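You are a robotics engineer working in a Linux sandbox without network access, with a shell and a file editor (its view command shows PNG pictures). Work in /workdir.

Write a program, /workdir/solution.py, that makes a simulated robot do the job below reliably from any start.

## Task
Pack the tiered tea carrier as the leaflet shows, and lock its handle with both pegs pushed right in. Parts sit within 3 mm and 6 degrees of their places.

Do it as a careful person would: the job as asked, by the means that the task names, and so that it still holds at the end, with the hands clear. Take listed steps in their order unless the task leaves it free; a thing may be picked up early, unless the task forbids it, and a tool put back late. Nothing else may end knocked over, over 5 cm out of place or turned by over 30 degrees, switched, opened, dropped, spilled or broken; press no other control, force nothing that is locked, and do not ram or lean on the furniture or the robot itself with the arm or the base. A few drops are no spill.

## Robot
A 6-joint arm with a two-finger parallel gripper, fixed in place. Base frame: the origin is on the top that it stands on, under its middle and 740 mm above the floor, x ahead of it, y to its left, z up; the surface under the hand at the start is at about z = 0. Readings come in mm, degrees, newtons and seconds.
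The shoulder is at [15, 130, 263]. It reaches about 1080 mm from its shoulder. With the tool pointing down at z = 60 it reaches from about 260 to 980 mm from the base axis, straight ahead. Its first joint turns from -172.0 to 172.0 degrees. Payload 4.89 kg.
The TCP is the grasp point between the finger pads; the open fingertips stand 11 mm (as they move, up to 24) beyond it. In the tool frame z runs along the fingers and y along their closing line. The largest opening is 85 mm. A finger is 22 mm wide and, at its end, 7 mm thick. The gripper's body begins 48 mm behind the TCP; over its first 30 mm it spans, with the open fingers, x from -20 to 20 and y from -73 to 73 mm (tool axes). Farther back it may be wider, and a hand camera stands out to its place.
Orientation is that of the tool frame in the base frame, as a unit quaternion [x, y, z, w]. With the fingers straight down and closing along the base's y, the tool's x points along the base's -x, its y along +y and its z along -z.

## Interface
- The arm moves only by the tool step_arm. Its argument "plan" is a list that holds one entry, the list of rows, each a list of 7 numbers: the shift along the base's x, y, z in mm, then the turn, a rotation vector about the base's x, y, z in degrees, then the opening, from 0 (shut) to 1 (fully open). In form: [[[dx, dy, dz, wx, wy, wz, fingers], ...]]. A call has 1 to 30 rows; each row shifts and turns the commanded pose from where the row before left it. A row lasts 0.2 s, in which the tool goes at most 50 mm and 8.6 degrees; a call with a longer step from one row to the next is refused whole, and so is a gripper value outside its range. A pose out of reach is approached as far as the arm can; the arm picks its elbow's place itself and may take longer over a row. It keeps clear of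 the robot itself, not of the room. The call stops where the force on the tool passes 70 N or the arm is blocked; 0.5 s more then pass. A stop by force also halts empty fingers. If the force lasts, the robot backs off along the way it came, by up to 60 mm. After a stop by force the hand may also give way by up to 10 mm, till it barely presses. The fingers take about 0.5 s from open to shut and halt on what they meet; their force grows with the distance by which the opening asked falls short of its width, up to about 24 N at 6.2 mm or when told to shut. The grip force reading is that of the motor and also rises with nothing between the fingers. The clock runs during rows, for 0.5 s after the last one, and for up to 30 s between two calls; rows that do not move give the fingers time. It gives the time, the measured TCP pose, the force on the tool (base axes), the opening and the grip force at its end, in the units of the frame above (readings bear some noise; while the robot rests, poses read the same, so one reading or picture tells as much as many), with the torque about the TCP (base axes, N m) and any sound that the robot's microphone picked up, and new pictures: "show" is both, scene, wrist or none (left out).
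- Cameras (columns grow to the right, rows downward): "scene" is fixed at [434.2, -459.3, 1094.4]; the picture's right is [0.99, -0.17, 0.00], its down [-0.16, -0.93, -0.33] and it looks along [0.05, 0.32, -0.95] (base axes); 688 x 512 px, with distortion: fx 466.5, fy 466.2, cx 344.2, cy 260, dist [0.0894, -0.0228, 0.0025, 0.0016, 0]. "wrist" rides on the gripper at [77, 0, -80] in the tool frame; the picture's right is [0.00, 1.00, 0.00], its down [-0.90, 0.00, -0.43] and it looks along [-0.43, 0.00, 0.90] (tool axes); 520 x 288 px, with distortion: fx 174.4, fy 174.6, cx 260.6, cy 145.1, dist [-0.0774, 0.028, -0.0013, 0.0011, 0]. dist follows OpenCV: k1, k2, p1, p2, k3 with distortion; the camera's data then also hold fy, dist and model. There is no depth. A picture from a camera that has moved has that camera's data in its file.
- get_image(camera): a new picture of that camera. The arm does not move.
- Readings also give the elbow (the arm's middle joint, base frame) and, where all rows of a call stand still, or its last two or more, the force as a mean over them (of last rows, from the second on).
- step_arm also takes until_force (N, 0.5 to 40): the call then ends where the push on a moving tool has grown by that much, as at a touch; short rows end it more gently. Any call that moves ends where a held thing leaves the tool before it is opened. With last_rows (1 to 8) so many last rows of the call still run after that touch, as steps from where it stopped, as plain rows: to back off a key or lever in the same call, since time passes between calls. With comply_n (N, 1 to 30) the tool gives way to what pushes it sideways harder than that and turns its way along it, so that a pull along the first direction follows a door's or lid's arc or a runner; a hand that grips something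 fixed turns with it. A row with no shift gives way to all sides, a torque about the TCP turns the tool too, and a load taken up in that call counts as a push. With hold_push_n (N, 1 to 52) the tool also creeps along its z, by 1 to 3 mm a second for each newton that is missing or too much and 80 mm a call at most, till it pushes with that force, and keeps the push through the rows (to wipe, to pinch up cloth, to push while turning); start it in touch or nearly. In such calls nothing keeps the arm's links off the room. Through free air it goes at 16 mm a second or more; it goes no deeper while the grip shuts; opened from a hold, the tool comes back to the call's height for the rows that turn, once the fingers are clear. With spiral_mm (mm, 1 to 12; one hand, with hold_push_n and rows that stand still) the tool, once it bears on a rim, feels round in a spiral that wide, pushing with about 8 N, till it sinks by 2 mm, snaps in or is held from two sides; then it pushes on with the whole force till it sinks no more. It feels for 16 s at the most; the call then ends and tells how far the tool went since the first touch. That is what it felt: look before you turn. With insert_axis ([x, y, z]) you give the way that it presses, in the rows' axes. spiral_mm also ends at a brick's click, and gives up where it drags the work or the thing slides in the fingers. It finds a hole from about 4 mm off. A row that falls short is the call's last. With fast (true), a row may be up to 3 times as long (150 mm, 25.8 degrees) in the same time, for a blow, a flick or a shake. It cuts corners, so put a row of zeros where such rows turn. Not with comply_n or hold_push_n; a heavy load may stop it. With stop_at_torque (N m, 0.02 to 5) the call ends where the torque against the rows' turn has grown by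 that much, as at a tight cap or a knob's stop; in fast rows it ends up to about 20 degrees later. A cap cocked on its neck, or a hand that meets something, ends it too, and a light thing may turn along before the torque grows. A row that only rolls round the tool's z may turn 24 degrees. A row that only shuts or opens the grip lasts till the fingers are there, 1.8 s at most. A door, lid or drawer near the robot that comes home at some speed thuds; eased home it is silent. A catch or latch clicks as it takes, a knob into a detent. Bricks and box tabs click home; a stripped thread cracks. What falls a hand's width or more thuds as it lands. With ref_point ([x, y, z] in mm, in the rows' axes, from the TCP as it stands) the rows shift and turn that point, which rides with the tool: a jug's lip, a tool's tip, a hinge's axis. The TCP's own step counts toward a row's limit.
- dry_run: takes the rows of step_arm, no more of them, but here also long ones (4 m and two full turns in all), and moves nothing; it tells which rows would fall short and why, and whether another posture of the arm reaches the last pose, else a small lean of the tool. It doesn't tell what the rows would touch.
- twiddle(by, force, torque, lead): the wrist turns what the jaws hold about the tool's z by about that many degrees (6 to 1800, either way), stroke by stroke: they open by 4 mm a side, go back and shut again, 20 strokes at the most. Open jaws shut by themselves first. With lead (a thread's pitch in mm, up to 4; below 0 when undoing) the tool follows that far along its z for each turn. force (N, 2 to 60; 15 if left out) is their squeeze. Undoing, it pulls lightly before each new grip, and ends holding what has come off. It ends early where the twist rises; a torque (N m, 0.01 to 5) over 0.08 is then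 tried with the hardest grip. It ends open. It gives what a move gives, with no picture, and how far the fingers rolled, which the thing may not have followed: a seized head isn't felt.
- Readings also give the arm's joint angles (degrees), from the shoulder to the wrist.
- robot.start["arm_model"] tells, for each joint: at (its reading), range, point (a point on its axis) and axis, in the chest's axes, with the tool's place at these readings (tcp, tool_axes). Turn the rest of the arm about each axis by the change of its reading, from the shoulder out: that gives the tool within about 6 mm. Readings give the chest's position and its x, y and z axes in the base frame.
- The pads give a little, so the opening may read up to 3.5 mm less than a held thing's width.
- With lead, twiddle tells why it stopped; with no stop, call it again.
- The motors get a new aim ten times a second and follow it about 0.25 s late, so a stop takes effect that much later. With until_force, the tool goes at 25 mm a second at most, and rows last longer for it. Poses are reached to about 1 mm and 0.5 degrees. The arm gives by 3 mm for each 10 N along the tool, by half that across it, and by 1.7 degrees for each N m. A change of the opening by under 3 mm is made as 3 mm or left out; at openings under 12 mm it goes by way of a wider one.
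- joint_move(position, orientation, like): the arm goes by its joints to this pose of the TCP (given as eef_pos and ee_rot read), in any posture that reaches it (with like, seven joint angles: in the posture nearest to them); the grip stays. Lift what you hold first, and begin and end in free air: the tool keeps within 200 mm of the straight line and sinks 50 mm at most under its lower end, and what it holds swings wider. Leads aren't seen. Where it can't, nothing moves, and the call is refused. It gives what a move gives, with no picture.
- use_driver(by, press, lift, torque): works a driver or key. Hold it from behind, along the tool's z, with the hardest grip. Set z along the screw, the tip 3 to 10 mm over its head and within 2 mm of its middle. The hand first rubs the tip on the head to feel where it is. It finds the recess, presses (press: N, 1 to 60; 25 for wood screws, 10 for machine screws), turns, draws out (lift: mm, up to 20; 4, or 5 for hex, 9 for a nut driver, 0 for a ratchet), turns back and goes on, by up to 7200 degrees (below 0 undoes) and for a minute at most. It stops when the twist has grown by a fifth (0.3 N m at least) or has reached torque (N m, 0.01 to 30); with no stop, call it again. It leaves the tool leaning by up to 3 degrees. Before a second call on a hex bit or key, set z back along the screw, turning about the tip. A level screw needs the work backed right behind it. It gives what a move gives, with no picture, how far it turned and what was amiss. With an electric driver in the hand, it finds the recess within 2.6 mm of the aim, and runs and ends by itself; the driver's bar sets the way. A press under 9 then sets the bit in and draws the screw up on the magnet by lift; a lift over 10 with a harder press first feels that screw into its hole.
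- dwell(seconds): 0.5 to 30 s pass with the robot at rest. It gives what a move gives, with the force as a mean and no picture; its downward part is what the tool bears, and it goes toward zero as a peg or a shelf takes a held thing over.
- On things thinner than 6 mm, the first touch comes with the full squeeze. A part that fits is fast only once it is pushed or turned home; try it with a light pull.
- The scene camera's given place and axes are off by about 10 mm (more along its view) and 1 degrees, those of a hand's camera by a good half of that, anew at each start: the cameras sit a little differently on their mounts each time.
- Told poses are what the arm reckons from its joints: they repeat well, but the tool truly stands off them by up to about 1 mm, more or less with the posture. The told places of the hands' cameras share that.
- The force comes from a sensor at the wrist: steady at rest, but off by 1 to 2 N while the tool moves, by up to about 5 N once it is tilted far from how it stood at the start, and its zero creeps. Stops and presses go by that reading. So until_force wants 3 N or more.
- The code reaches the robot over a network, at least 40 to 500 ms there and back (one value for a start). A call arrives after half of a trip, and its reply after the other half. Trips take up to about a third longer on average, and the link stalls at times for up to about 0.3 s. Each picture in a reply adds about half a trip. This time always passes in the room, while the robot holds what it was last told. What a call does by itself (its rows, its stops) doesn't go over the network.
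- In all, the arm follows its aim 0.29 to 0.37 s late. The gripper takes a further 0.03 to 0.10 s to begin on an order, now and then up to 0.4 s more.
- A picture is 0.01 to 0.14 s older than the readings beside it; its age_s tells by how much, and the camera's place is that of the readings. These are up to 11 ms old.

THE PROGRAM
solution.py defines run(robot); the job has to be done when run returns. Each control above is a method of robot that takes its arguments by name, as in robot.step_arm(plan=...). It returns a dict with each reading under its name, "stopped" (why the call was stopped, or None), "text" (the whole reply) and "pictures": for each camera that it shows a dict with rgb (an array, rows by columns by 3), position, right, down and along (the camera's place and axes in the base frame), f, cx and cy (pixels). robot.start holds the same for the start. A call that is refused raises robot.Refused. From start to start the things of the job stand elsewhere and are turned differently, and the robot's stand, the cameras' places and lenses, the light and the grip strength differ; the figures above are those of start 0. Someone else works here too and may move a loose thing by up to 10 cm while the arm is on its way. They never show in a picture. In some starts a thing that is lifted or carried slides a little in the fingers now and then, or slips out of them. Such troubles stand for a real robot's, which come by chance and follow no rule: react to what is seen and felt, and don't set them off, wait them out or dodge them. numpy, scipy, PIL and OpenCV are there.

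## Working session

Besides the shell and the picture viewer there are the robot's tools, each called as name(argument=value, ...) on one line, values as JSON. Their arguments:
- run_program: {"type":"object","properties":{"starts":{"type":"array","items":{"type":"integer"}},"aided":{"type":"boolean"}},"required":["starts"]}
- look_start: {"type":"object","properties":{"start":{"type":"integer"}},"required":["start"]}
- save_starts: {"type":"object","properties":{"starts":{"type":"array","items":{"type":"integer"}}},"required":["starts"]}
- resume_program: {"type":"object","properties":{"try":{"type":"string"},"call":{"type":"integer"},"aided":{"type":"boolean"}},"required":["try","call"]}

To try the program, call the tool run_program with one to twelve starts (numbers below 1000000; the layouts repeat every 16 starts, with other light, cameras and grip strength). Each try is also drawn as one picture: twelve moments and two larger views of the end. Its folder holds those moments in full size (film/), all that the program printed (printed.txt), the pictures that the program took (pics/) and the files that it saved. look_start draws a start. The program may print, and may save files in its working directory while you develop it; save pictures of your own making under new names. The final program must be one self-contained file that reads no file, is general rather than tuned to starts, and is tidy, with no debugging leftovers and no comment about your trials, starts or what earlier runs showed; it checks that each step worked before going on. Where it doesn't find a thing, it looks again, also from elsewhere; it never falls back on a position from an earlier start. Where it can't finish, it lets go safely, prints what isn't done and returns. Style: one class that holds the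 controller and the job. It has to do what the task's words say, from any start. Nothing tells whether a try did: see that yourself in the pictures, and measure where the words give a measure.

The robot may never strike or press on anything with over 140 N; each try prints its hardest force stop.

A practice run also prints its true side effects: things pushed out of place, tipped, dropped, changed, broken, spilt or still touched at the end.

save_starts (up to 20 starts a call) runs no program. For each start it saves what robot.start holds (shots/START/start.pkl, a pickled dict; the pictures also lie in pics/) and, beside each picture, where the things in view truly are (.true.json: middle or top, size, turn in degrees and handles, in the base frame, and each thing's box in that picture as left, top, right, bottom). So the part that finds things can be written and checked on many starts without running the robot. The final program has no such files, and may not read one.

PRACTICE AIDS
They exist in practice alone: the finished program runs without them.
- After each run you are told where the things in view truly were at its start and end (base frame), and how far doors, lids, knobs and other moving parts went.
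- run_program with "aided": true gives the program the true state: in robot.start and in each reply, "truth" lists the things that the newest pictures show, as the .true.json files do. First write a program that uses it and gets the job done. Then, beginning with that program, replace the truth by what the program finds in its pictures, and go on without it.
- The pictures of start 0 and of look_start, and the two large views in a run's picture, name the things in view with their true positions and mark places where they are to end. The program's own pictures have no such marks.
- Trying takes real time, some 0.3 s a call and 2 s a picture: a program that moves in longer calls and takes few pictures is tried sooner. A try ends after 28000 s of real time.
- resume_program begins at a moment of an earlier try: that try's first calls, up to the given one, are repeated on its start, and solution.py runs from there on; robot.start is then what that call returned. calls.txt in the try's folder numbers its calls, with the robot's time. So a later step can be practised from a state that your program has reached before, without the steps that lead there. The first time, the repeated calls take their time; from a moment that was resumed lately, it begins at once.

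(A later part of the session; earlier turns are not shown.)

```bash
cd /workdir && cat src/e_job.py | sed -n 1,420p
```

```text
# ---------------------------------------------------------------- the job

OPEN = 85.0
WHOLE_TABLE = np.array([SHOULDER[0], 0, 0]), 1100
SURE, LIKELY, CONFIRMED, LYING_THERE = 0.55, 0.36, 0.28, 0.55
IN_FINGERS, SLIDING = (1.5, 1.5, 0.01, 0.01, 0.01, 1.5), (0.01, 0.01, 4, 0.01, 0.01, 3)
TRIES = 8
UP = np.array([0, 0, 1.0])


class Trouble(Exception):
    """A step did not go as planned."""


def new_part(kind):
    """lie: how it lies, which is its kind while it is upright; T: its pose, if known; last: where it was last;
    grips: the ways to hold it that were last chosen from; seat: its pose in the frame, once it is packed."""
    return SimpleNamespace(kind=kind, lie=kind, shape=SHAPES[kind], T=None, last=None, fallen=False, grips=None, seat=None)


def lay(part, lie, T):
    part.lie, part.shape, part.T = lie, SHAPES[lie], T


def is_big(part):
    return SHAPES[part.kind].period == 180


def is_ready(part):
    """Whether a part can go straight to its seat: upright, and if it is small, on the table."""
    return part.lie == part.kind and (is_big(part) or part.T[2, 3] < 2)


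def mislay(part, place):
    """Note that a part has fallen somewhere near a place."""
    lay(part, part.kind, None)
    part.last, part.fallen = place * [1, 1, 0], True


class Packer:
    def __init__(self, robot):
        self.robot = robot
        self.reply = robot.start
        self.opening = OPEN
        self.mount = CAMERA_MOUNT
        self.table = None
        self.outline = None
        self.leaflet = None
        self.room = []
        self.frame = new_part("frame")
        self.frame.seat = np.eye(4)
        self.parts = [self.frame] + [new_part(kind) for kind, _ in STEPS]
        self.held = None

    # ------------------------------------------------------------ moving

    def tool(self):
        T = pose(*self.reply["eef_pos"])
        T[:3, :3] = Rotation.from_quat(self.reply["ee_rot"]).as_matrix()
        return T

    def rows(self, path):
        path = np.concatenate([self.tool()[None], path])
        turn = Rotation.from_matrix(path[1:, :3, :3] @ np.swapaxes(path[:-1, :3, :3], 1, 2)).as_rotvec(degrees=True)
        return np.c_[np.diff(path[:, :3, 3], axis=0), turn, np.full(len(turn), self.opening / OPEN)].tolist()

    def step(self, path, show="none", **options):
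        """Go along tool poses. Tells whether something stopped the arm."""
        rows = self.rows(path)
        while rows:
            self.reply = self.robot.step_arm(plan=[rows[:30]], show="none" if rows[30:] else show, **options)
            rows = rows[30:]
            if self.held and self.reply["opening"] < self.held.part.grips.width * 0.7 - 2.5:
                self.lose()
            if self.reply["stopped"]:
                return True
        return False

    def lose(self):
        """Note that the held part has slipped out. Right over its seat, it has most likely fallen into it."""
        part, T, self.held = self.held.part, self.tool() @ self.held.T, None
        mislay(part, T[:3, 3])
        target = self.target(*self.next_step())
        if part.kind != "peg" and gap(T, target) < 25:
            part.T = nearest_turn(part.shape.period, target, T)
        raise Trouble(f"the {part.kind} slipped out of the fingers")

    def move(self, path, **options):
        if self.step(path, **options):
            raise Trouble(f"the arm was stopped ({self.reply['stopped']})")
        if np.linalg.norm(self.tool()[:3, 3] - path[-1][:3, 3]) > 6:
            raise Trouble("the arm fell short")

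    def straight(self, goal, pace):
        return line(self.tool(), goal, pace)

    def grip(self, opening, show="none"):
        self.opening = opening
        self.step([self.tool()], show)

    def in_reach(self, path):
        every = len(path) // 29 + 1
        return "would fall short" not in self.robot.dry_run(plan=[self.rows(path[::-every][::-1])])

    def obstacles(self, close=None, without=None):
        """Everything known to stand on the table. The hand may come close to the carrier and to one more part."""
        return self.room + [(part.shape.boxes, part.T, 0.3 if part is close or part.seat is not None else 5)
                            for part in self.parts if part.T is not None and part is not without]

    def outfit(self):
        """The fingers' opening, the obstacles and the load, as the checks of a path take them."""
        if not self.held:
            return self.opening, self.obstacles(), None
        part = self.held.part
        others = self.obstacles(without=part)
        return part.grips.width, others, (part.shape.boxes, self.held.T, others)

    def way_to(self, goals):
        """The number of the first of these tool poses that has a clear way, and that way."""
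        for number, goal in enumerate(goals):
            path = route(self.tool(), goal, *self.outfit(), 30 if self.held else 42)
            if path is not None and self.in_reach(path):
                return number, path
        raise Trouble("there is no clear way")

    # ------------------------------------------------------------ looking

    def snap(self, path, **options):
        """A picture from the hand, at rest after a move."""
        self.move([*path, path[-1]], show="wrist", **options)
        return self.last_view()

    def last_view(self):
        picture, tool = self.reply["pictures"]["wrist"], pose(*self.reply["eef_pos"])
        tool[:3, :3] = (camera_pose(picture) @ inv(CAMERA_MOUNT))[:3, :3]
        view = make_view(picture, tool @ self.mount)
        view.tool = tool
        mask_hand(view, self.reply["opening"], 9 if self.mount is CAMERA_MOUNT else 4)
        view.table = table_tone(view) if self.table is None else self.table
        return view

    def overview(self):
        picture = self.robot.get_image(camera="scene")["pictures"]["scene"]
        view = make_view(picture, camera_pose(picture))
        view.table = table_tone(view)
        return view

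    def look_at(self, point, distance, yaw=None, slant=np.eye(4)):
        """A picture of a point from about above it, or at a slant, with the camera towards yaw as far as can be."""
        now = polar(self.tool())[3]
        goals, costs = [], []
        for turn, lean, farther in itertools.product(range(-180, 180, 20), (-12, -27, 3, 18, -42), (0, 60, 130)):
            T = pose(*point) @ slant @ hand_pose(0, 0, 0, (now if yaw is None else yaw) + turn, lean)
            goals.append(T @ pose(pitch=-13) @ pose(z=-distance - farther) @ pose(pitch=13) @ pose(*-CAMERA_MOUNT[:3, 3]))
            costs.append(abs(turn) / (150 if yaw is None else 30) + ((lean + 12) / 20) ** 2 + farther / 50)
        self.opening = OPEN
        costs = costs + 3 * crowding(clearances(np.array(goals), *self.outfit()) - 8)
        for boxes, place, _ in self.obstacles():
            costs += 3 * blocked((inv(place) @ goals @ CAMERA_MOUNT)[:, :3, 3], carry(inv(place), point[None])[0], boxes, 0)
        return self.snap(self.way_to(cheapest(goals, costs, 8))[1])

    def look_round(self, point, distance, slant, sides):
        """Slanting pictures of a point from those of some sides that the hand can get to."""
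        views = []
        for side in polar(self.tool())[3] + np.array(sides):
            self.attempt(lambda: views.append(self.look_at(point, distance, None, pose(yaw=side, pitch=slant) @ pose(yaw=-side))))
        return views

    def survey(self):
        """Pictures of the whole table from high up, all round the middle of the scene camera's view."""
        camera = camera_pose(self.robot.start["pictures"]["scene"])
        middle = polar(camera @ pose(z=-camera[2, 3] / camera[2, 2]))[0]
        views = []
        for aside, radius, height, turn in ((-35, 480, 380, 180), (0, 500, 380, 180), (35, 460, 380, 180),
                                            (45, 400, 340, 90), (5, 400, 340, 45), (-40, 400, 340, 20)):
            goals = from_polar([(bearing, radius + farther, height, bearing + turn, -10, 0)
                                for bearing in middle + aside * np.array([1, 0.7, 0.4, 0]) for farther in (0, 60, 120)])
            views.append(self.snap(self.way_to(goals[clearances(goals, OPEN, []).min(1) > 5])[1]))
        return views

    def learn_mount(self, views, known):
        """Calibrate the hand's camera on big parts; known: their kinds and rough poses."""
        fits = []
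        for kind, T in known:
            shape, matches = SHAPES[kind], []
            for view in (view for view in views if shown(shape, T, view) > 0.6):
                starts = [T] + [nearest_turn(180, near, T) for near in search(shape, view, T[:3, 3], 24, 1)]
                fit = max((fit_edges(shape, start, [view]) for start in starts), key=lambda fit: fit.share)
                matches += fit.matches if fit.share > 0.55 else []
            if len(matches) > 1:
                fits.append(SimpleNamespace(shape=shape, T=T, matches=matches))
        self.mount = calibrate(fits, views, self.mount)

    def on_table(self, point, margin=-15):
        return cv2.pointPolygonTest(self.outline, (float(point[0]), float(point[1])), True) > margin

    def is_free(self, kind, T):
        """Whether a part could stand there, with all else that is known."""
        others = [(boxes, place, 0) for boxes, place, _ in self.obstacles()] + [(PLATE, np.eye(4), 0)]
        boxes = SHAPES[kind].boxes
        return self.on_table(T[:3, 3]) and body_gaps(T[None], boxes if kind == "frame" or T[2, 3] > 2 else hull(boxes), others).min() > -6

    def rate(self, part, T, views):
        """Judge a guess at where a part stands, minding what its neighbours hide."""
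        return judge(part.kind, T, views, [(other.shape.boxes, other.T) for other in self.parts
                                           if other is not part and other.T is not None and gap(other.T, T) < 260])

    def seek(self, parts, views, centre, radius):
        """Look for parts that are alike and stand on the table."""
        kind, fits = parts[0].kind, []
        for view in [*views, None]:
            for T in search(SHAPES[kind], view, centre, radius, 4) if view else ():
                if self.is_free(kind, T) and all(gap(T, fit.T) > 8 for fit in fits if fit.quality > LIKELY):
                    fits.append(self.rate(parts[0], T, views))
            for fit in sorted(fits, key=lambda fit: -fit.quality):
                if fit.quality > (SURE if view else LIKELY) and self.is_free(kind, fit.T):
                    parts.pop().T = fit.T
                    if not parts:
                        return

    def seek_all(self, views):
        for kind in KINDS:
            if missing := [part for part in self.parts if part.kind == kind and part.T is None]:
                self.seek(missing, views, *WHOLE_TABLE)

    def mind_leaflet(self, views, centre, radius):
        """Look for the leaflet, so as to keep clear of it and of the wall behind it. Tells whether it was seen."""
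        leaflet = find_leaflet(views, centre, radius)
        if leaflet is not None:
            self.leaflet, self.room = leaflet, [(LEAFLET[0], leaflet @ LEAFLET[1], 14), (BEHIND_LEAFLET, leaflet, 14)]
        return leaflet is not None

    def take_stock(self):
        """Find the leaflet and every part, and calibrate the hand's camera on the way."""
        views = self.survey()
        self.table = np.median([view.table for view in views], axis=0)
        for view in views:
            view.table = self.table
        rough = [(kind, best_guess(kind, views, *WHOLE_TABLE)) for kind in ("frame", "caddy tier", "lid", "handle")]
        self.learn_mount(views, [(kind, T) for kind, T in rough if T is not None])
        scene = self.overview()
        self.outline = table_outline(views + [scene])
        if not self.mind_leaflet([scene], WHOLE_TABLE[0], 1300):
            self.mind_leaflet(views, WHOLE_TABLE[0], 1300)
        self.seek_all(views)
        if self.room:
            self.attempt(lambda: views.append(self.look_at((self.leaflet @ pose(y=-130))[:3, 3], 380)))
            self.mind_leaflet(views, self.leaflet[:3, 3], 80)
        if self.frame.T is None:
            self.hunt(self.frame)
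        bearing = polar(self.frame.T)[0]
        views += [self.look_at(self.frame.T[:3, 3] + 40 * UP, 260, bearing + turn) for turn in (30, 120, 210, 300)]
        self.learn_mount(views, [(part.kind, part.T) for part in self.parts if part.T is not None and is_big(part)])
        for part in self.parts:
            if part.T is not None:
                part.T = judge(part.kind, part.T, views).T
        self.seek_all(views)

    def surroundings(self, without):
        """The table's outline, and the lumps of all that is known but one part, in the base frame, the small things first."""
        others = sorted((part for part in self.parts if part is not without and part.T is not None), key=lambda part: part.shape.size)
        leaflet = [carry(self.leaflet, LEAFLET_TILES)] if self.room else []
        return SimpleNamespace(outline=self.outline, things=[carry(part.T, part.shape.lumps) for part in others] + leaflet)

    def examine(self, part, spot, views):
        """Look closely at a spot from three sides. Tells whether the part lies there, and if so notes how."""
        before, part.T = part.T, level_pose(part.shape, spot, 0)
        views = views + self.look_round(spot, 110 + 1.2 * part.shape.size, 35, (0, 120, 240))
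        part.T, fit = before, find_lie(part.kind, views, self.surroundings(part), spot)
        if fit is None or fit.rating < LYING_THERE + 0.2 * is_big(part):
            return False
        shape = SHAPES[fit.lie]
        if min(carry(fit.T, shape.lumps)[..., 2].min(), body_gaps(fit.T[None], shape.boxes, self.obstacles(without=part)).min()) > 9:
            return False
        leans = is_big(part) and tilt_of(fit.T) > 2
        lay(part, fit.lie, fit.T if leans else level_pose(shape, carry(fit.T, shape.middle[None])[0], yaw_of(fit.T)))
        return True

    def look_for(self, part, place):
        """Look for a part round a place. One that has fallen may lie in any way, also on another part."""
        views = [self.look_at(place, 330)]
        self.seek([part], views, place, 320)
        kind, seat = self.next_step()
        if part.T is None and part.fallen and part.kind == kind != "peg":
            self.seek([part], views, self.frame.T[:3, 3] + seat[2, 3] * UP, 50)
        if part.T is None or (part.fallen and not is_big(part) and part.T[2, 3] < 2):
            views += self.look_round(place, 330, 20, (90, -90))
            known = self.surroundings(part)
            spots = locate(part.shape, [make_mask(part.kind, view, known) for view in views], known, place, 300, 3)
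            any(self.examine(part, spot, views[:1]) for spot in spots if self.on_table(spot))

    def hunt(self, part):
        """Look for a part where it was last, then where the scene camera hints at it, then all over the table."""
        def places():
            if part.last is not None:
                yield part.last
            for T in search(SHAPES[part.kind], self.overview(), *WHOLE_TABLE, 6):
                if self.is_free(part.kind, T):
                    yield T[:3, 3]
            for place in lattice(*[range(-1050, 1051, 300)] * 2, [0]):
                if self.on_table(place, 60) and np.linalg.norm(place) > 300:
                    yield place

        for place in places():
            self.attempt(partial(self.look_for, part, place))
            if part.T is not None:
                return
        raise Trouble(f"the {part.kind} can't be found")

    def track(self, part, views):
        """Measure a loose part anew; it may have been moved. Tells whether it still lies about as it did."""
        before = part.T
        if part.lie != part.kind:
            middle = carry(before, part.shape.middle[None])[0]
            if overlap(part.shape, before, [close_up(make_mask(part.kind, views[-1], self.surroundings(part)), middle, 2 * part.shape.size)]) < 0.45:
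                mislay(part, middle)
            return part.T is not None
        fits = [self.rate(part, before, views)]
        if fits[0].quality < SURE:
            fits += [self.rate(part, T, views) for T in search(part.shape, views[-1], before[:3, 3], 18, 2)]
        fit = max(fits, key=lambda fit: fit.quality)
        if fit.quality > (CONFIRMED if is_ready(part) else CONFIRMED / 2):
            part.T = nearest_turn(part.shape.period, fit.T, before)
        else:
            part.T, part.last = None, before[:3, 3] * [1, 1, 0]
            self.seek([part], views[-1:], part.last, 130)
        return part.T is not None and gap(part.T, before) < 12 and abs(wrap(yaw_of(part.T) - yaw_of(before))) < 12

    def look_again(self):
        """After a mishap, measure anew the loose parts below the empty hand: one may have been knocked or moved."""
        below = self.tool()
        near = [part for part in self.parts if part.seat is None and part.T is not None and is_ready(part) and gap(part.T, below) < 200]
        if near and not self.held:
            views = [self.look_at(below[:3, 3] * [1, 1, 0], 330)]
            for part in near:
                self.track(part, views)
            for part in near:
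                if part.T is None:
                    self.look_for(part, part.last)

    def packed(self):
        return [part for part in self.parts if part.seat is not None]

    def next_step(self):
        return STEPS[len(self.packed()) - 1]

    def carrier(self):
        """The frame and all that is packed in it, as one shape."""
        return joined([(part.shape, part.seat) for part in self.packed()])

    def set_frame(self, T):
        for part in self.packed():
            part.T = T @ part.seat

    def track_carrier(self, view, screens=()):
        """Measure the carrier anew; it may have been nudged or moved. Tells whether the picture confirms a pose."""
        carrier, before = self.carrier(), self.frame.T
        fit = fit_edges(carrier, before, [view], (1, 1, 0.3, 0.05, 0.05, 0.5), screens=screens)
        if fit.share < 0.6 and fit.count > 40:
            top = [part for part in self.packed() if part.kind in ("frame", "caddy tier", "cup tier", "lid")][-1]
            starts = [before @ pose(*shift) for shift in lattice((-16, -8, 0, 8, 16), (-4, 4), [0])]
            starts += [nearest_turn(180, T, top.T) @ inv(top.seat) for T in search(top.shape, view, top.T[:3, 3], 130, 3)]
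            other = max((fit_edges(carrier, T, [view], screens=screens) for T in starts), key=lambda fit: fit.share * (fit.count > 40))
            if other.share > fit.share + 0.12:
                fit = other
        if fit.share > 0.45:
            self.set_frame(fit.T)
        return fit.share > 0.45 and fit.count > 40

    def track_held(self, view):
        """Measure how a big held part has slid down or turned in the fingers. A small one is only felt."""
        held, screens = self.held, [(self.carrier().boxes, self.frame.T)]
        if held.seen is None:
            return
        before = view.tool @ held.seen
        fits = [fit_edges(held.part.shape, before @ pose(z=-slide, yaw=turn), [view], SLIDING, 2.5, screens)
                for slide in (0, 3, 6) for turn in ((0, -4, 4, -8, 8) if held.part.kind == "lid" else (0,))]
        fit = max(fits, key=lambda fit: fit.share + 0.1 * (fit is fits[0]))
        if fit.share > 0.45:
            slip = inv(before) @ fit.T
            held.T, held.seen = held.T @ slip, held.seen @ slip

    # ------------------------------------------------------------ taking a part

    def way_out(self, grasp, part, in_hand):
        """The shifts that lift a grasped part clear, drawing it out from under anything that overhangs it."""
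        grips, others = part.grips, self.obstacles(without=part)
        load = part.shape.boxes, in_hand, others
        for distance in (0, 25, 50, 80):
            ways = [np.array([(0, 0, 0), (0, 0, 7), (x, y, 7), (x, y, 45)]) for x, y, _ in ring(distance, 16 if distance else 1)]
            costs = []
            for way in ways:
                shifts = [shift for a, b in zip(way, way[1:]) for shift in np.linspace(a, b, 4)] + [way[-1] + 40 * UP]
                gaps = clearances(np.array([shifted(grasp, shift) for shift in shifts]), grips.width, others, load)
                costs.append(crowding((gaps - np.minimum(gaps[0] - 1, 0)).min(0)[None])[0])
            for way in cheapest(ways, costs, 1):
                return way[1:] if distance else way[-1:]
        return None

    def way_in(self, grasp, part):
        """The pose from which the open hand looks at a part and goes straight for it."""
        for hover in (grasp @ pose(z=-85), shifted(grasp @ pose(z=-40), 45 * UP), shifted(grasp, 80 * UP), grasp @ pose(z=-55)):
            if clearances(line(grasp, hover, 10, True), part.grips.wide, self.obstacles(part)).min() > 0:
                return hover
        return None

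    def put_costs(self, part, puts):
        """How well the hand fits at these tool poses, and on the way down to them, with the fingers eased."""
        opening, others, flat = part.grips.width + 9, self.obstacles(without=part), puts.reshape(-1, 4, 4)
        gaps = np.min([clearances(shifted(flat, lift * UP), opening, others) for lift in (0, 25, 60, 110)], axis=0)
        return crowding(gaps).reshape(puts.shape[:-2])

    def choose_grasp(self, part, grips, targets):
        """The best of these ways to hold a part that suits both its place and one of the targets, or None."""
        part.grips, sides = grips, part.T @ turns(part.shape.period)
        takes = sides[:, None] @ grips.poses
        puts = self.put_costs(part, targets[:, None] @ grips.poses)
        costs = crowding(clearances(takes.reshape(-1, 4, 4), grips.wide, self.obstacles(part))).reshape(len(sides), -1)
```

```bash
cd /workdir && cat src/e_job.py | sed -n 420,762p
```

```text
        costs = crowding(clearances(takes.reshape(-1, 4, 4), grips.wide, self.obstacles(part))).reshape(len(sides), -1)
        costs += puts.min(0) + grips.costs + 0.15 * (1 - takes[..., :3, 0] @ self.tool()[:3, 0])
        for side, i in cheapest(list(np.ndindex(costs.shape)), costs.ravel(), 20):
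            grasp = takes[side, i]
            hover = self.way_in(grasp, part)
            shifts = None if hover is None else self.way_out(grasp, part, inv(grips.poses[i]))
            path = None if shifts is None else route(self.tool(), hover, grips.wide, self.obstacles(), None, 42)
            if path is not None and self.in_reach(np.r_[path, [grasp], [shifted(grasp, shift) for shift in shifts]]):
                part.T = sides[side]
                return SimpleNamespace(part=part, path=path, hold=grips.poses[i], back=inv(grasp) @ hover, shifts=shifts)
        return None

    def pick(self, plan):
        """Take a part up as planned. Tells whether it was there to be taken."""
        part, self.opening = plan.part, plan.part.grips.wide
        views = [self.snap(plan.path)]
        if not self.track(part, views):
            return False
        near = twist(untwist(plan.back) * 42 / np.linalg.norm(plan.back[:3, 3]))
        views.append(self.snap(self.straight(part.T @ plan.hold @ near, 20)))
        if not self.track(part, views):
            self.move(self.straight(views[0].tool, 20))
            return False
        self.move(self.straight(part.T @ plan.hold, 5), until_force=8)
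        self.close_on(part, inv(plan.hold))
        self.move(through([self.tool()] + [shifted(self.tool(), shift) for shift in plan.shifts], 12))
        return True

    def close_on(self, part, in_hand):
        """Shut the fingers, and check by their opening, and for a big part by a picture, that they hold it as meant."""
        big, seen = is_big(part), None
        self.grip(0, "wrist" if big else "none")
        if abs(self.reply["opening"] - part.grips.width) > 4:
            mislay(part, part.T[:3, 3])
            raise Trouble(f"the fingers didn't close on the {part.kind}")
        if big:
            view = self.last_view()
            fit = fit_edges(part.shape, view.tool @ in_hand, [view], IN_FINGERS, 2.5)
            if fit.share < 0.3:
                raise Trouble(f"the {part.kind} isn't held as meant")
            seen = inv(view.tool) @ fit.T
            in_hand = in_hand @ twist(untwist(inv(in_hand) @ seen) / 2)
        self.held = SimpleNamespace(part=part, origin=part.T, T=in_hand, seen=seen)

    def fetch(self, loose, targets):
        """Go for one of some parts that are alike, to hold it in a way that suits one of the targets; if none can be held so, shift one."""
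        loose.sort(key=lambda part: gap(part.T, targets[0]))
        plan = next(filter(None, (self.choose_grasp(part, GRIPS[part.kind], targets) for part in loose if is_ready(part))), None)
        if plan:
            self.pick(plan)
        else:
            self.shift(loose[0])

    # ------------------------------------------------------------ putting a part down

    def aim(self, target, shift=(0, 0, 0)):
        """The tool pose that holds the part shifted from a target, along the target's axes."""
        return target @ pose(*shift) @ inv(self.held.T)

    def offset(self, target):
        """Where the held part is, as seen from a target."""
        return (inv(target) @ self.tool() @ self.held.T)[:3, 3]

    def lower(self, target):
        """Lower the held part gently until it rests. Gives its height above the target."""
        if not self.step(line(self.tool(), self.aim(target, -7 * UP), 1.2, True), until_force=5):
            raise Trouble(f"the {self.held.part.kind} finds nothing to rest on")
        return self.offset(target)[2]

    def let_go(self):
        part = self.held.part
        part.T, self.held = self.tool() @ self.held.T, None
        self.grip(part.grips.width + 9)

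    def withdraw(self, height=75):
        """Rise straight up, open the hand and take a picture."""
        self.move(self.straight(shifted(self.tool(), height * UP), 20))
        self.opening = OPEN
        return self.snap(np.repeat([self.tool()], 2, axis=0))

    def free_spots(self, part):
        """Poses, turned in all ways, at an easy reach where a fresh picture shows bare table and nothing is known to stand."""
        bearing, size = polar(self.frame.T)[0], np.abs(part.shape.boxes[:, :4]).max() + 45
        spots = from_polar([(bearing + aside, radius, 0, 0, 0, 0) for aside in range(-70, 71, 7) for radius in range(420, 741, 40)]) @ DOWN
        spots = spots[body_gaps(spots, np.array([[-size, size, -size, size, 0, 50]]), self.obstacles(without=part)).min(1) > 0]
        view, patch = self.overview(), np.vstack([ring(size + 30, 12), ring(size / 2, 6)])
        bare = colour_map(view, "table")[pixels(view, project(view, carry(spots, patch))[0])].min(1) > 0.5
        if not bare.any():
            raise Trouble(f"there is no room for the {part.kind}")
        spots = cheapest(spots, np.where(bare, [gap(spot, self.frame.T) for spot in spots], np.inf), 12)[::3]
        return np.concatenate([spot @ turns(30) for spot in spots])

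    def set_down(self, spots):
        """Stand the held part on the table in one of these poses."""
        part = self.held.part
        targets = cheapest(spots, self.put_costs(part, spots @ inv(self.held.T)), 8)
        number, path = self.way_to([self.aim(target, 45 * UP) for target in targets])
        self.move(path)
        if not self.step(self.straight(self.aim(targets[number], 12 * UP), 5), until_force=6):
            self.lower(targets[number])
        self.let_go()
        part.T = pose(*part.T[:2, 3], 0, yaw_of(part.T))
        self.move(self.straight(self.tool() @ pose(z=-25), 10))
        self.withdraw()
        if part.fallen:
            mislay(part, part.T[:3, 3])

    def transfer(self, part, grips, spots, lie, tip=np.eye(4)):
        """Move a part to one of these poses, tipping it into a lie on the way. Tells whether there was a way to do so."""
        plan = self.choose_grasp(part, grips, spots @ inv(tip))
        if plan and self.pick(plan):
            self.held.T = self.held.T @ tip
            lay(part, lie, part.T @ tip)
            self.set_down(spots)
        return bool(plan)

    def shift(self, part):
        """Move a part to a free spot where it can be held in any way. One that has fallen over is tipped back,
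        or else put where that can be done."""
        usual, spots = GRIPS[part.lie], self.free_spots(part)
        if part.lie in LIES:
            tip = tip_over(part.lie)
            if self.transfer(part, usual, spots, LIES[part.lie][0], tip):
                return
            costs = self.put_costs(part, spots[:, None] @ usual.poses) + self.put_costs(part, spots[:, None] @ inv(tip) @ usual.poses).min(0)
            spots = spots[np.argsort(costs.min(1))[:10]]
        if not any(self.transfer(part, grips, spots, part.lie) for grips in [usual, *SPARE_GRIPS.get(part.lie, ())]):
            mislay(part, part.T[:3, 3])
            raise Trouble(f"there is no way to hold the {part.kind}")

    # ------------------------------------------------------------ packing

    def target(self, kind, seat):
        """Where a part belongs; it follows the tier that it stands in or on."""
        tiers = [part.seat for part in self.packed() if "tier" in part.kind]
        if not tiers or kind in ("handle", "peg"):
            return self.frame.T @ seat
        return self.frame.T @ pose(*tiers[-1][:2, 3], 0, wrap(yaw_of(tiers[-1]), 180)) @ seat

    def line_up(self, path, **options):
        """Move, then measure the held part and the carrier. Tells whether the carrier was made out."""
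        view = self.snap(path, **options)
        self.track_held(view)
        return self.track_carrier(view, [(self.held.part.shape.boxes, view.tool @ self.held.T)])

    def peeks(self):
        """Tool poses nearby, the best first, from which the hand and the held part hide little of the carrier."""
        view, edges = self.last_view(), carry(self.frame.T, self.carrier().edges[::4, :3])
        place, into = view.tool[:3, 3], inv(view.tool @ self.held.T)
        goals, costs = [], []
        for shift, turn in itertools.product(np.vstack([ring(70, 8, 20), ring(120, 12, 20)]), (0, -45, 45, -90, 90)):
            goals.append(pose(*place + shift, turn) @ pose(*-place) @ view.tool)
            points = carry(view.tool @ inv(goals[-1]), edges)
            hidden = blocked(carry(into, points), (into @ view.camera)[:3, 3], self.held.part.shape.boxes, 3)
            costs.append(abs(turn) / 90 - 8 * (view.valid[pixels(view, project(view, points)[0])] * ~hidden).mean())
        return cheapest(goals, costs + crowding(clearances(np.array(goals), *self.outfit())), 12)

    def bring(self, seat, shift):
        """Carry the held part to a shift from its seat. Gives the seat, turned as suits the hand."""
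        part = self.held.part
        seats = seat @ turns(part.shape.period)
        seats = cheapest(seats, self.put_costs(part, self.target(part.kind, seats) @ inv(self.held.T)), 6)
        if not seats:
            self.set_down(self.free_spots(part))
            raise Trouble(f"the {part.kind} had to be held in another way")
        hovers = [self.aim(self.target(part.kind, seat), shift) for seat in seats]
        number, path = self.way_to(hovers)
        before = self.frame.T
        if not self.line_up(path):
            peeks = self.peeks()
            if not any(self.line_up(self.way_to(peeks[first::3])[1]) for first in range(3)):
                raise Trouble("the carrier can't be made out")
        if gap(before, self.frame.T) > 8 or abs(wrap(yaw_of(before) - yaw_of(self.frame.T))) > 5:
            raise Trouble("the carrier has been moved")
        return seats[number]

    def measure_seat(self, part, seat, view):
        """How far a part that was let go in the carrier lies from its seat, and how well that is seen."""
        self.track_carrier(view, [(part.shape.boxes, part.T)])
        target, screens = self.target(part.kind, seat), [(self.carrier().boxes, self.frame.T)]
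        fit = max((fit_edges(part.shape, T, [view], (3, 3, 1.5, 2, 2, 3), screens=screens) for T in (target, part.T)), key=lambda fit: fit.share)
        part.T = fit.T
        return inv(target) @ fit.T, fit.share

    def sits(self, part, seat, view):
        """Tells whether a picture shows a part right in its seat; if so, it counts as packed."""
        kind = part.kind
        off, share = self.measure_seat(part, seat, view)
        if share < 0.4 or np.linalg.norm(off[:2, 3]) > 2.5 or off[2, 3] > 2.2 or tilt_of(off) > (2 if "tier" in kind or kind == "lid" else 5):
            part.fallen = True
            if share < 0.4:
                mislay(part, part.T[:3, 3])
            return False
        part.seat = inv(self.frame.T) @ self.target(kind, seat) @ (pose(*off[:2, 3], 0, yaw_of(off)) if "tier" in kind else np.eye(4))
        self.set_frame(self.frame.T)
        return True

    def put(self, seat):
        """Lower the held part into its seat, let go, and check that it sits there."""
        part, kind = self.held.part, self.held.part.kind
        big = is_big(part)
        over, ready = (184 - seat[2, 3]) * UP, (32 if kind == "handle" else 9 if big else 14) * UP
        seat = self.bring(seat, over)
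        self.move(self.straight(self.aim(self.target(kind, seat), over), 25))
        for aside in ((0, 0, 0), *ring(1.3, 6)[[0, 3, 2, 5, 4, 1]]):
            self.line_up(self.straight(self.aim(self.target(kind, seat), ready + 2 * UP), 5), until_force=6)
            target = self.target(kind, seat) @ pose(*aside)
            self.move(self.straight(self.aim(target, ready), 3))
            if self.lower(target) < (2.8 if big else 12):
                break
        else:
            raise Trouble(f"the {kind} doesn't go down into its place")
        self.let_go()
        if not self.sits(part, seat, self.withdraw()):
            raise Trouble(f"the {kind} doesn't sit right")

    def insert_peg(self, seat):
        """Feel the handle's height with the held peg's head, feed the peg into its hole, let go, and push it home."""
        part = self.held.part
        self.bring(seat @ PEG_REST, 30 * UP)
        self.line_up(self.straight(self.aim(self.frame.T @ seat @ PEG_REST, 13 * UP), 5), until_force=6)
        home = self.frame.T @ seat
        self.held.T = self.held.T @ pose(z=-self.lower(home @ PEG_REST))
        around = [self.aim(home @ PEG_REST, shift) for shift in ((0, 0, 4), (-22, 0, 4))] + [self.aim(home, (-31, 0, 2))]
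        self.move(through([self.tool()] + around, 6))
        for aside, rise in ((0, 0), (0, -0.8), (0, 0.8), (1.2, 0), (-1.2, 0)):
            start, end = (self.aim(home @ pose(x, aside, rise) @ PEG_SLANT) for x in (-28, -14))
            self.move(self.straight(start, 2))
            self.step(line(self.tool(), end, 1.5, True), until_force=5)
            if self.offset(home)[0] > -19:
                self.let_go()
                return self.push_peg(part, seat)
        self.move(self.straight(self.aim(home, (-32, 0, 1)), 5))
        raise Trouble("the peg doesn't go into its hole")

    def peg_gap(self, part, seat, view):
        """How far a peg in its hole is from home, or None if it isn't seen there."""
        self.track_carrier(view, [(part.shape.boxes, part.T)])
        screens = [(self.carrier().boxes, self.frame.T)]
        fit = max((fit_edges(part.shape, self.frame.T @ seat @ pose(-out), [view], (3, 1, 0.3, 1, 1, 2), screens=screens)
                   for out in range(0, 25, 3)), key=lambda fit: fit.share)
        if fit.share < 0.45:
            return None
        part.T = fit.T
        return -(inv(self.frame.T @ seat) @ fit.T)[0, 3]

    def push_peg(self, part, seat):
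        """Push a peg that is in its hole right in with the shut fingertips, and check it."""
        for beyond in (1.5, 2.5, 4, None):
            out = self.peg_gap(part, seat, self.withdraw(50))
            if out is None:
                out = self.peg_gap(part, seat, self.look_at(part.T[:3, 3], 190, yaw_of(part.T) + 90))
            if out is None:
                mislay(part, part.T[:3, 3])
                raise Trouble("the peg isn't in its hole")
            if out < 1 and beyond != 1.5:
                part.seat = seat
                return self.set_frame(self.frame.T)
            if beyond is None:
                raise Trouble("the peg doesn't go right in")
            home, self.opening = self.frame.T @ seat, 0
            costs = crowding(np.min([clearances(home @ pose(x) @ PEG_PUSHES, 0, self.obstacles(without=part)) for x in (0, -out - 6)], axis=0))
            pushes = cheapest(PEG_PUSHES, costs + 0.2 * np.arange(len(costs)) - PEG_PUSHES[:, :3, 0] @ (inv(home) @ self.tool())[:3, 0], 4)
            number, path = self.way_to([home @ pose(-out - 6, 0, 30) @ push for push in pushes])
            self.move(path)
            self.move(self.straight(home @ pose(-out - 6) @ pushes[number], 5), until_force=6)
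            self.step(line(self.tool(), home @ pose(beyond) @ pushes[number], 1.5, True), until_force=4 + 2 * beyond)
            self.move(self.straight(home @ pose(-8) @ pushes[number], 5))

    def check_seat(self, part, seat):
        """Look whether a part that has got near its seat by itself sits right."""
        view = self.look_at(part.T[:3, 3] + part.shape.height * UP, 200, yaw_of(part.T) + 40)
        return self.track(part, [view]) and self.sits(part, nearest_turn(part.shape.period, seat, inv(self.frame.T) @ part.T), view)

    def do_step(self, kind, seat):
        """Bring one part of a kind to its seat, going on from wherever an earlier attempt has left it."""
        loose = [part for part in self.parts if part.kind == kind and part.seat is None]
        if self.held and self.held.part.grips is not GRIPS[kind]:
            self.put_back()
        for _ in range(TRIES):
            if self.held:
                return self.insert_peg(seat) if kind == "peg" else self.put(seat)
            for part in loose:
                if part.T is None:
                    self.hunt(part)
                if part.lie == kind and np.linalg.norm((part.T - self.target(kind, seat))[:3, 3]) < 25:
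                    if kind == "peg":
                        return self.push_peg(part, seat)
                    if self.check_seat(part, seat):
                        return
            if all(part.T is not None for part in loose):
                self.fetch(loose, self.target(kind, seat) @ turns(SHAPES[kind].period))
        raise Trouble(f"the {kind} can't be taken up")

    # ------------------------------------------------------------ the whole job

    def get_clear(self):
        """Raise the hand. It keeps hold of what it carries, and eases off anything else."""
        if not self.held and self.opening == 0:
            self.grip(min(self.reply["opening"] + 12, OPEN))
        for height in (120, 60, 30):
            goal = shifted(self.tool(), height * UP)
            if self.tool()[2, 3] < 260 and self.in_reach(goal[None]):
                self.step(self.straight(goal, 15))
                return

    def put_back(self):
        """Stand what the hand holds on the table, best where it came from."""
        if self.held:
            part, origin = self.held.part, self.held.origin
            self.set_down(origin @ turns(part.shape.period) if origin[2, 3] < 2 and not part.fallen else self.free_spots(part))

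    def attempt(self, *actions):
        """Run actions in turn. Gives the trouble that ended them, if any."""
        try:
            for action in actions:
                action()
        except (Trouble, self.robot.Refused) as trouble:
            return trouble
        return None

    def insist(self, action):
        """Try an action a few times, now and then with a fresh grip. Gives the last trouble if all tries fail."""
        trouble = self.attempt(action)
        for again in range(1, TRIES):
            if trouble:
                self.attempt(self.get_clear, self.look_again)
                trouble = self.attempt(*([] if again % 2 else [self.put_back]), action)
        return trouble

    def pack(self):
        trouble = self.insist(self.take_stock)
        for kind, seat in STEPS:
            trouble = trouble or self.insist(partial(self.do_step, kind, seat))
        if trouble:
            self.insist(self.put_back)
            left = ", ".join(kind for kind, _ in STEPS[len(self.packed()) - 1:])
            print(f"Not done, because {trouble}. Still to be packed: {left}.")
        self.attempt(self.get_clear)


def run(robot):
    Packer(robot).pack()
```

```bash
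cd /workdir && cat src/a_geom.py src/d_arm.py
```

```text
"""Pack the tiered tea carrier and lock its handle with both pegs.

Lengths are in mm and angles in degrees. A pose is a 4 x 4 matrix in the base frame. A part's
own frame has its origin in the middle of its underside and its x along its length.
"""
import itertools
from functools import partial
from types import SimpleNamespace

import cv2
import numpy as np
from scipy.ndimage import uniform_filter
from scipy.optimize import minimize
from scipy.spatial.transform import Rotation


# ---------------------------------------------------------------- poses

def pose(x=0.0, y=0.0, z=0.0, yaw=0.0, pitch=0.0, roll=0.0):
    T = np.eye(4)
    T[:3, :3] = Rotation.from_euler("ZYX", [yaw, pitch, roll], degrees=True).as_matrix()
    T[:3, 3] = x, y, z
    return T


def twist(step):
    """The pose of a small step: a shift, then a rotation vector in radians."""
    T = np.eye(4)
    T[:3, :3] = Rotation.from_rotvec(step[3:]).as_matrix()
    T[:3, 3] = step[:3]
    return T


def untwist(T):
    return np.r_[T[:3, 3], Rotation.from_matrix(T[:3, :3]).as_rotvec()]


def inv(T):
    return np.linalg.inv(T)


def carry(T, points):
    return points @ np.swapaxes(T[..., :3, :3], -1, -2) + T[..., None, :3, 3]


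def wrap(angle, period=360.0):
    return (angle + period / 2) % period - period / 2


def yaw_of(T):
    return np.degrees(np.arctan2(T[1, 0], T[0, 0]))


def tilt_of(T):
    return np.degrees(np.arccos(np.clip(T[2, 2], -1, 1)))


def gap(A, B):
    """The level distance between two poses."""
    return np.linalg.norm(A[:2, 3] - B[:2, 3])


def ring(radius, count, z=0.0, x=0.0):
    a = (np.arange(count) + 0.5) * 2 * np.pi / count
    return np.c_[x + radius * np.cos(a), radius * np.sin(a), np.full(count, z)]


def lattice(xs, ys, zs):
    return np.array(list(itertools.product(xs, ys, zs)), float)


def corners(box):
    return lattice(box[0:2], box[2:4], box[4:6])


def cheapest(options, costs, count):
    """The few options that cost least, in order; an endless cost rules one out."""
    return [options[i] for i in np.argsort(costs)[:count] if np.isfinite(costs[i])]


# ---------------------------------------------------------------- the arm

SHOULDER = np.array([60.0, 0.0, 263.0])
UPPER_ARM, FOREARM, SIDE_STEP, WRIST, HAND = 425.0, 392.0, 134.0, 100.0, 242.0
JOINT_RANGE = np.array([[-165, 165], [-90, 108], [14, 156.5], [-60, 268], [25, 155], [-170, 170]])
PLATE = np.array([[-130, 150, -216, 135, 70, 100]], float)
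POLE = np.array([-90.0, -160.0])
DOWN = np.diag([1.0, -1.0, -1.0, 1.0])


def solve_arm(T):
    """The joint angles for a stack of tool poses, and the middles of balls that fill the links."""
    x, z = T[:, :3, 0], T[:, :3, 2]
    w = T[:, :3, 3] - HAND * z - SHOULDER
    q1 = np.arctan2(w[:, 1], w[:, 0]) - np.arcsin(SIDE_STEP / np.hypot(w[:, 0], w[:, 1]).clip(SIDE_STEP))
    out, side = np.c_[np.cos(q1), np.sin(q1), 0 * q1], np.c_[-np.sin(q1), np.cos(q1), 0 * q1]
    q5 = np.arccos((z * side).sum(1).clip(-1, 1))
    link = np.cross(z, side) / np.sin(q5).clip(1e-6)[:, None]
    bend = w - WRIST * link
    reach, rise = (bend * out).sum(1), bend[:, 2]
    q3 = np.arccos(((reach ** 2 + rise ** 2 - UPPER_ARM ** 2 - FOREARM ** 2) / (2 * UPPER_ARM * FOREARM)).clip(-1, 1))
    q2 = np.arctan2(reach, rise) - np.arctan2(FOREARM * np.sin(q3), UPPER_ARM + FOREARM * np.cos(q3))
    q4 = q2 + q3 + np.arctan2(link[:, 2], (link * out).sum(1))
    q6 = np.arctan2((np.cross(x, link) * z).sum(1), -(link * x).sum(1))

    def balls(*places):
        return np.stack(places, 1) + SHOULDER

    elbow = UPPER_ARM * (out * np.sin(q2)[:, None] + [0, 0, 1] * np.cos(q2)[:, None])
    fore = bend - SIDE_STEP * side
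    return SimpleNamespace(
        joints=np.degrees(np.c_[q1, q2, q3, q4, q5, q6]), forward=(w * out).sum(1),
        upper=balls(*[SIDE_STEP * side + share * elbow for share in np.linspace(0, 1, 9)]),
        fore=balls(*[elbow + share * (fore - elbow) for share in np.linspace(0, 1, 9)]),
        wrist=balls((fore + bend) / 2, bend, bend - 20 * link, w, w - 20 * z, w + 60 * z))


def hand_boxes(opening):
    h, tip = opening / 2, fingertip(opening)
    finger = [(-11, 11, h, h + 7.5, tip - 38, tip), (-9, 9, h, h + 14, tip - 38, tip - 8), (-15, 15, h, h + 30, -60, tip - 37)]
    wide = max(64, h + 32)
    return np.array(finger + [(x0, x1, -y1, -y0, z0, z1) for x0, x1, y0, y1, z0, z1 in finger]
                    + [(-20, 20, -wide, wide, -100, -48), (-52, -33, -17, 17, -128, -86), (68, 102, -16, 16, -122, -82),
                       (30, 80, -12, 12, -135, -100)] + round_boxes(41, -170, -78), float)


# ---------------------------------------------------------------- keeping clear

def middles(boxes):
    return (boxes[:, 1::2] + boxes[:, 0::2]) / 2


def halves(boxes):
    return (boxes[:, 1::2] - boxes[:, 0::2]) / 2


def ball_gaps(points, boxes):
    """For each set of points, the least distance from some boxes."""
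    return np.linalg.norm((np.abs(points[:, :, None] - middles(boxes)) - halves(boxes)).clip(0), axis=3).min((1, 2))


def box_gaps(T, moving, fixed):
    """For each pose of some moving boxes, a lower bound of their distance from some fixed ones."""
    own, eye = np.swapaxes(T[:, :3, :3], 1, 2), np.broadcast_to(np.eye(3), (len(T), 3, 3))
    axes = np.concatenate([eye, own, np.cross(eye[:, :, None], own[:, None]).reshape(-1, 9, 3) + [0, 0, 1e-6]], 1)
    axes /= np.linalg.norm(axes, axis=2, keepdims=True)
    apart = np.abs((axes @ np.swapaxes(carry(T, middles(moving)), 1, 2))[..., None] - (axes @ middles(fixed).T)[:, :, None])
    apart -= (np.abs(axes @ T[:, :3, :3]) @ halves(moving).T)[..., None] + (np.abs(axes) @ halves(fixed).T)[:, :, None]
    return apart.max(1).min((1, 2))


def body_gaps(T, boxes, obstacles):
    """The distance of a body from each obstacle (boxes, pose, margin), less that margin."""
    gaps = []
    for fixed, place, margin in obstacles:
        within = inv(place) @ T
        distance = box_gaps(within, hull(boxes), hull(fixed))
        near = distance < margin + 40
        if near.any():
            distance[near] = box_gaps(within[near], boxes, fixed)
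        gaps.append(distance - margin)
    return np.array(gaps).reshape(-1, len(T)).T


def robot_gaps(T, boxes, arm):
    """The distance of a body from the robot's plate, pole, column and long links."""
    column = np.broadcast_to(SHOULDER - lattice([0], [0], (0, 50, 100, 150)), (len(T), 4, 3))
    pole = np.broadcast_to(lattice(POLE[:1], POLE[1:], range(120, 600, 40)), (len(T), 12, 3))
    into = inv(T)
    gaps = [ball_gaps(carry(into, balls), boxes) - radius for balls, radius in ((column, 85), (pole, 55), (arm.upper, 80), (arm.fore, 50))]
    return np.c_[np.array(gaps).T, body_gaps(T, boxes, [(PLATE, np.eye(4), 4)])]


def clearances(T, opening, obstacles, load=None):
    """A row for each tool pose with the room that is left all round; below 0 the pose won't do.
    load: the boxes of a held part, its pose in the tool frame, and the obstacles that it must miss."""
    arm, hand = solve_arm(T), hand_boxes(opening)
    links = np.concatenate([arm.fore, arm.wrist], 1)
    columns = [3 * (arm.joints - JOINT_RANGE[:, 0]), 3 * (JOINT_RANGE[:, 1] - arm.joints), arm.forward - 110,
               np.linalg.norm(np.concatenate([links, arm.upper], 1)[..., :2] - POLE, axis=2).min(1) - 104,
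               np.linalg.norm(arm.wrist[:, :, None] - arm.upper[:, None], axis=3).min((1, 2)) - 112,
               ball_gaps(links, PLATE) - 65, links[..., 2].min(1) - 70,
               robot_gaps(T, hand, arm), body_gaps(T, hand, obstacles),
               carry(T, np.vstack([corners(box) for box in hand]))[..., 2].min(1) - 1.5]
    columns += [ball_gaps(carry(inv(place), links), boxes) - 58 - margin for boxes, place, margin in obstacles]
    if load:
        boxes, in_hand, others = load
        columns += [robot_gaps(T @ in_hand, boxes, arm), body_gaps(T @ in_hand, boxes, others)]
    return np.column_stack(columns)


def crowding(gaps):
    """A cost that grows as the room gets small."""
    return np.where(gaps.min(1) < 0, np.inf, np.exp(-gaps.clip(0) / 7).sum(1))


# ---------------------------------------------------------------- paths

def hand_pose(x, y, z, yaw, lean=0.0):
    """The tool points down with the camera towards yaw; a lean swings the fingers away from that side."""
    return pose(x, y, z, yaw, lean) @ DOWN


def shifted(T, shift):
    return pose(*shift) @ T


def polar(T):
    """A tool pose as bearing and distance from the base axis, height, and three angles."""
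    x, y, z = T[:3, 3] - [SHOULDER[0], 0, 0]
    return np.r_[np.degrees(np.arctan2(y, x)), np.hypot(x, y), z, Rotation.from_matrix((T @ DOWN)[:3, :3]).as_euler("ZYX", degrees=True)]


def from_polar(c):
    c = np.atleast_2d(c)
    T = np.tile(np.eye(4), (len(c), 1, 1))
    T[:, :3, :3] = Rotation.from_euler("ZYX", c[:, 3:], degrees=True).as_matrix()
    T[:, :3, 3] = np.c_[SHOULDER[0] + c[:, 1] * np.cos(np.radians(c[:, 0])), c[:, 1] * np.sin(np.radians(c[:, 0])), c[:, 2]]
    return T @ DOWN


def eased(rows):
    """The shares of a way that is gone in so many rows at full speed, with a soft start and end."""
    count = int(rows) + 3
    speed = np.minimum(np.minimum(np.arange(count), np.arange(count)[::-1]) * 0.45 + 0.3, 1)
    return np.cumsum(speed) / speed.sum()


def arc(a, b, pace):
    """Tool poses between two polar poses, about pace mm apart."""
    d = np.abs(b - a)
    rows = max(np.linalg.norm([np.radians(d[0]) * max(a[1], b[1]), d[1], d[2]]) / pace, (d[3] + np.hypot(d[4], d[5])) / 7.5)
    return from_polar(a + eased(rows)[:, None] * (b - a))


def line(A, B, pace, even=False):
    """Tool poses on the straight way between two poses, about pace mm apart."""
    step = untwist(inv(A) @ B)
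    rows = max(np.linalg.norm(step[:3]) / pace, np.degrees(np.linalg.norm(step[3:])) / min(pace, 7))
    shares = np.linspace(0, 1, int(rows) + 2)[1:] if even else eased(rows)
    return np.array([A @ twist(share * step) for share in shares])


def through(keys, pace):
    return np.concatenate([line(A, B, pace) for A, B in zip(keys, keys[1:])])


def route(A, B, opening, obstacles, load=None, pace=40):
    """A clear way from one tool pose to another: up, round the base, and down. None if there is none."""
    a, b = polar(A), polar(B)
    b[3] = a[3] + wrap(b[3] - a[3])
    ends = clearances(np.array([A, B]), opening, obstacles, load).min(0)
    excused = np.minimum(ends - 2, 0)
    best, least = None, np.inf
    options = itertools.product((0, 40, 90, 160), (0, 420, 520, 640), (False, True), (0, -360 * np.sign(b[3] - a[3])))
    for extra, rise, radius, slant, turn in sorted((o[0] / 200 + 0.4 * bool(o[1]) + 0.2 * o[2] + abs(o[3]) / 1000, *o) for o in options):
        if extra >= least - 0.2:
            break
        end = b + [0, 0, 0, turn, 0, 0]
        keys = np.array([a, a, a, end, end, end])
        keys[1:5, 2] = max(a[2], b[2]) + rise
        keys[2:4, 1] = radius or keys[2:4, 1]
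        if slant:
            keys[[1, 4]] = a, end
            keys[2:4, 1] = radius or max(a[1], b[1])
        path = np.concatenate([A[None]] + [arc(p, q, pace) for p, q in zip(keys, keys[1:]) if np.abs(p - q).max() > 1e-6])
        if np.abs(np.diff(solve_arm(path).joints, axis=0)).max(initial=0) < 40:
            gaps = clearances(path, opening, obstacles, load).min(0)
            cost = extra + 3 * (crowding((gaps - excused)[None] / 2)[0] - crowding((ends - excused)[None] / 2)[0])
            if cost < least:
                best, least = path, cost
    return best


# ---------------------------------------------------------------- ways to hold a part

def make_grips(width, wide, spots, floor, leans):
    """Tool poses in a part's frame. spots: (x, y, z, yaw, cost) between the pads; floor: how low they may go."""
    poses, costs = [], []
    for (x, y, z, yaw, cost), lean in itertools.product(spots, leans):
        slope = np.radians(abs(lean))
        beyond = (z - floor - 11 * np.sin(slope)) / np.cos(slope)
        poses.append(hand_pose(x, y, z, yaw, lean) @ pose(z=beyond - fingertip(width)))
        costs.append(cost + ((lean + 3) / 25) ** 2)
    return SimpleNamespace(width=width, wide=wide, poses=np.array(poses), costs=np.array(costs))


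LEANS = (0, -8, 8, -16, 16, -24, 24, -32, 32, -40, 40)
TIER_GRIPS = make_grips(6, 30, [(x, 52, 38, yaw, abs(x) / 20) for x in (0, -15, 15, -30, 30) for yaw in (0, 180)]
                        + [(77, y, 38, yaw, 1 + abs(y) / 20) for y in (0, -15, 15) for yaw in (90, -90)], 20, LEANS + (-48, 48))
CADDY_GRIPS = make_grips(47.5, 68, [(0, 0, 26, 0, 0)], 13, LEANS + (-48, 48))
GRIPS = {
    "caddy tier": TIER_GRIPS,
    "cup tier": TIER_GRIPS,
    "green caddy": CADDY_GRIPS,
    "yellow caddy": CADDY_GRIPS,
    "cup": make_grips(40, 62, [(0, 0, 30, 0, 0)], 15, LEANS),
    "lid": make_grips(20, 44, [(0, 0, 25, yaw, 0.2 * bool(yaw)) for yaw in range(0, 180, 30)], 15.5, LEANS),
    "handle": make_grips(17.7, 42, [(x, 0, 45, 0, abs(x) / 10) for x in (0, -15, 15)], 27, LEANS),
    "peg": make_grips(16, 36, [(x, 0, 12, yaw, (-4 - x) / 4 + yaw / 120) for x in (-4.5, -7) for yaw in (0, 180)], 3, LEANS),
}
GRIPS.update({lie: make_grips(width, width + 24, [(0, 0, height, 0, 0), (0, 0, height, 180, 2)], max(3, height - 12), LEANS + (-48, 48, -56))
              for lie, (*_, height, width, _) in LIES.items()})


def spare_grips(width, x, floor, across, skew):
    """Holds that are only good for moving a part; one that is askew turns the part as the fingers close."""
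    yaws = [(across + turn + share * skew, abs(share)) for turn in (0, 180) for share in (0, -0.5, 0.5, -1, 1)]
    spots = [(*pose(x, 0, floor + 9, yaw)[:3] @ [off, 0, 0, 1], yaw, cost + abs(off) / 5) for yaw, cost in yaws for off in (0, -5, 5)]
    return make_grips(width, width + 22, spots, floor, (0, -18, 18, -34, 34))


# For a part that lies too close to something for its usual holds.
SPARE_GRIPS = {
    "peg": [spare_grips(16, 0, 3, 0, 32), spare_grips(17.5, 0, 10, 90, 32)],
    "peg on end": [spare_grips(16, 0, 3, 0, 32), spare_grips(20, 0, 3, 90, 32)],
    "peg upside down": [spare_grips(16, 0, 3, 0, 32), spare_grips(43, -12.7, 3, 90, 4)],
    "cup on its side": [spare_grips(39, 0, 8, 0, 20), spare_grips(34.5, 3, 2, 90, 16)],
    **{f"peg on its {side} side": [spare_grips(20, 0, 3, 0, 32), spare_grips(43, -12.7, 2, 90, 4)] for side in ("left", "right")},
    **{f"{colour} caddy on its side": [spare_grips(47.5, 0, 12, 0, 20), spare_grips(33, 0, 12, 90, 16)] for colour in ("green", "yellow")},
}

# As seen from a peg's seat: where its head can stand on the handle beside the post, and the slant,
# a little nose down, with which its head rides onto the handle.
PEG_REST = pose(-9.4, 17)
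PEG_SLANT = pose(29, 0, 4.7) @ pose(pitch=1.5) @ pose(-29, 0, -4.5)

# Tool poses in a peg's frame at which the shut fingertips touch the back of its head, low down.
PEG_PUSHES = np.array([pose(-8.6, 0, 3.5, 0, -lean) @ hand_pose(-11, 0, fingertip(0), yaw) if lean >= 0 else
                       pose(-8.6, 0, 19, 0, -lean) @ hand_pose(-11, 0, fingertip(0) - 12, yaw)
                       for lean in (4, 14, 24, -6, -16) for yaw in (0, 180)])


def turns(period):
    """The turns that leave a part with this period as it is."""
    return np.array([pose(yaw=yaw) for yaw in np.arange(0, 360, period or 15)])


def nearest_turn(period, T, like):
    """The pose T of a part, turned in a way that leaves it as it is to be most like another."""
    turn = yaw_of(inv(T) @ like)
    return T @ pose(yaw=period * round(turn / period) if period else turn)
```

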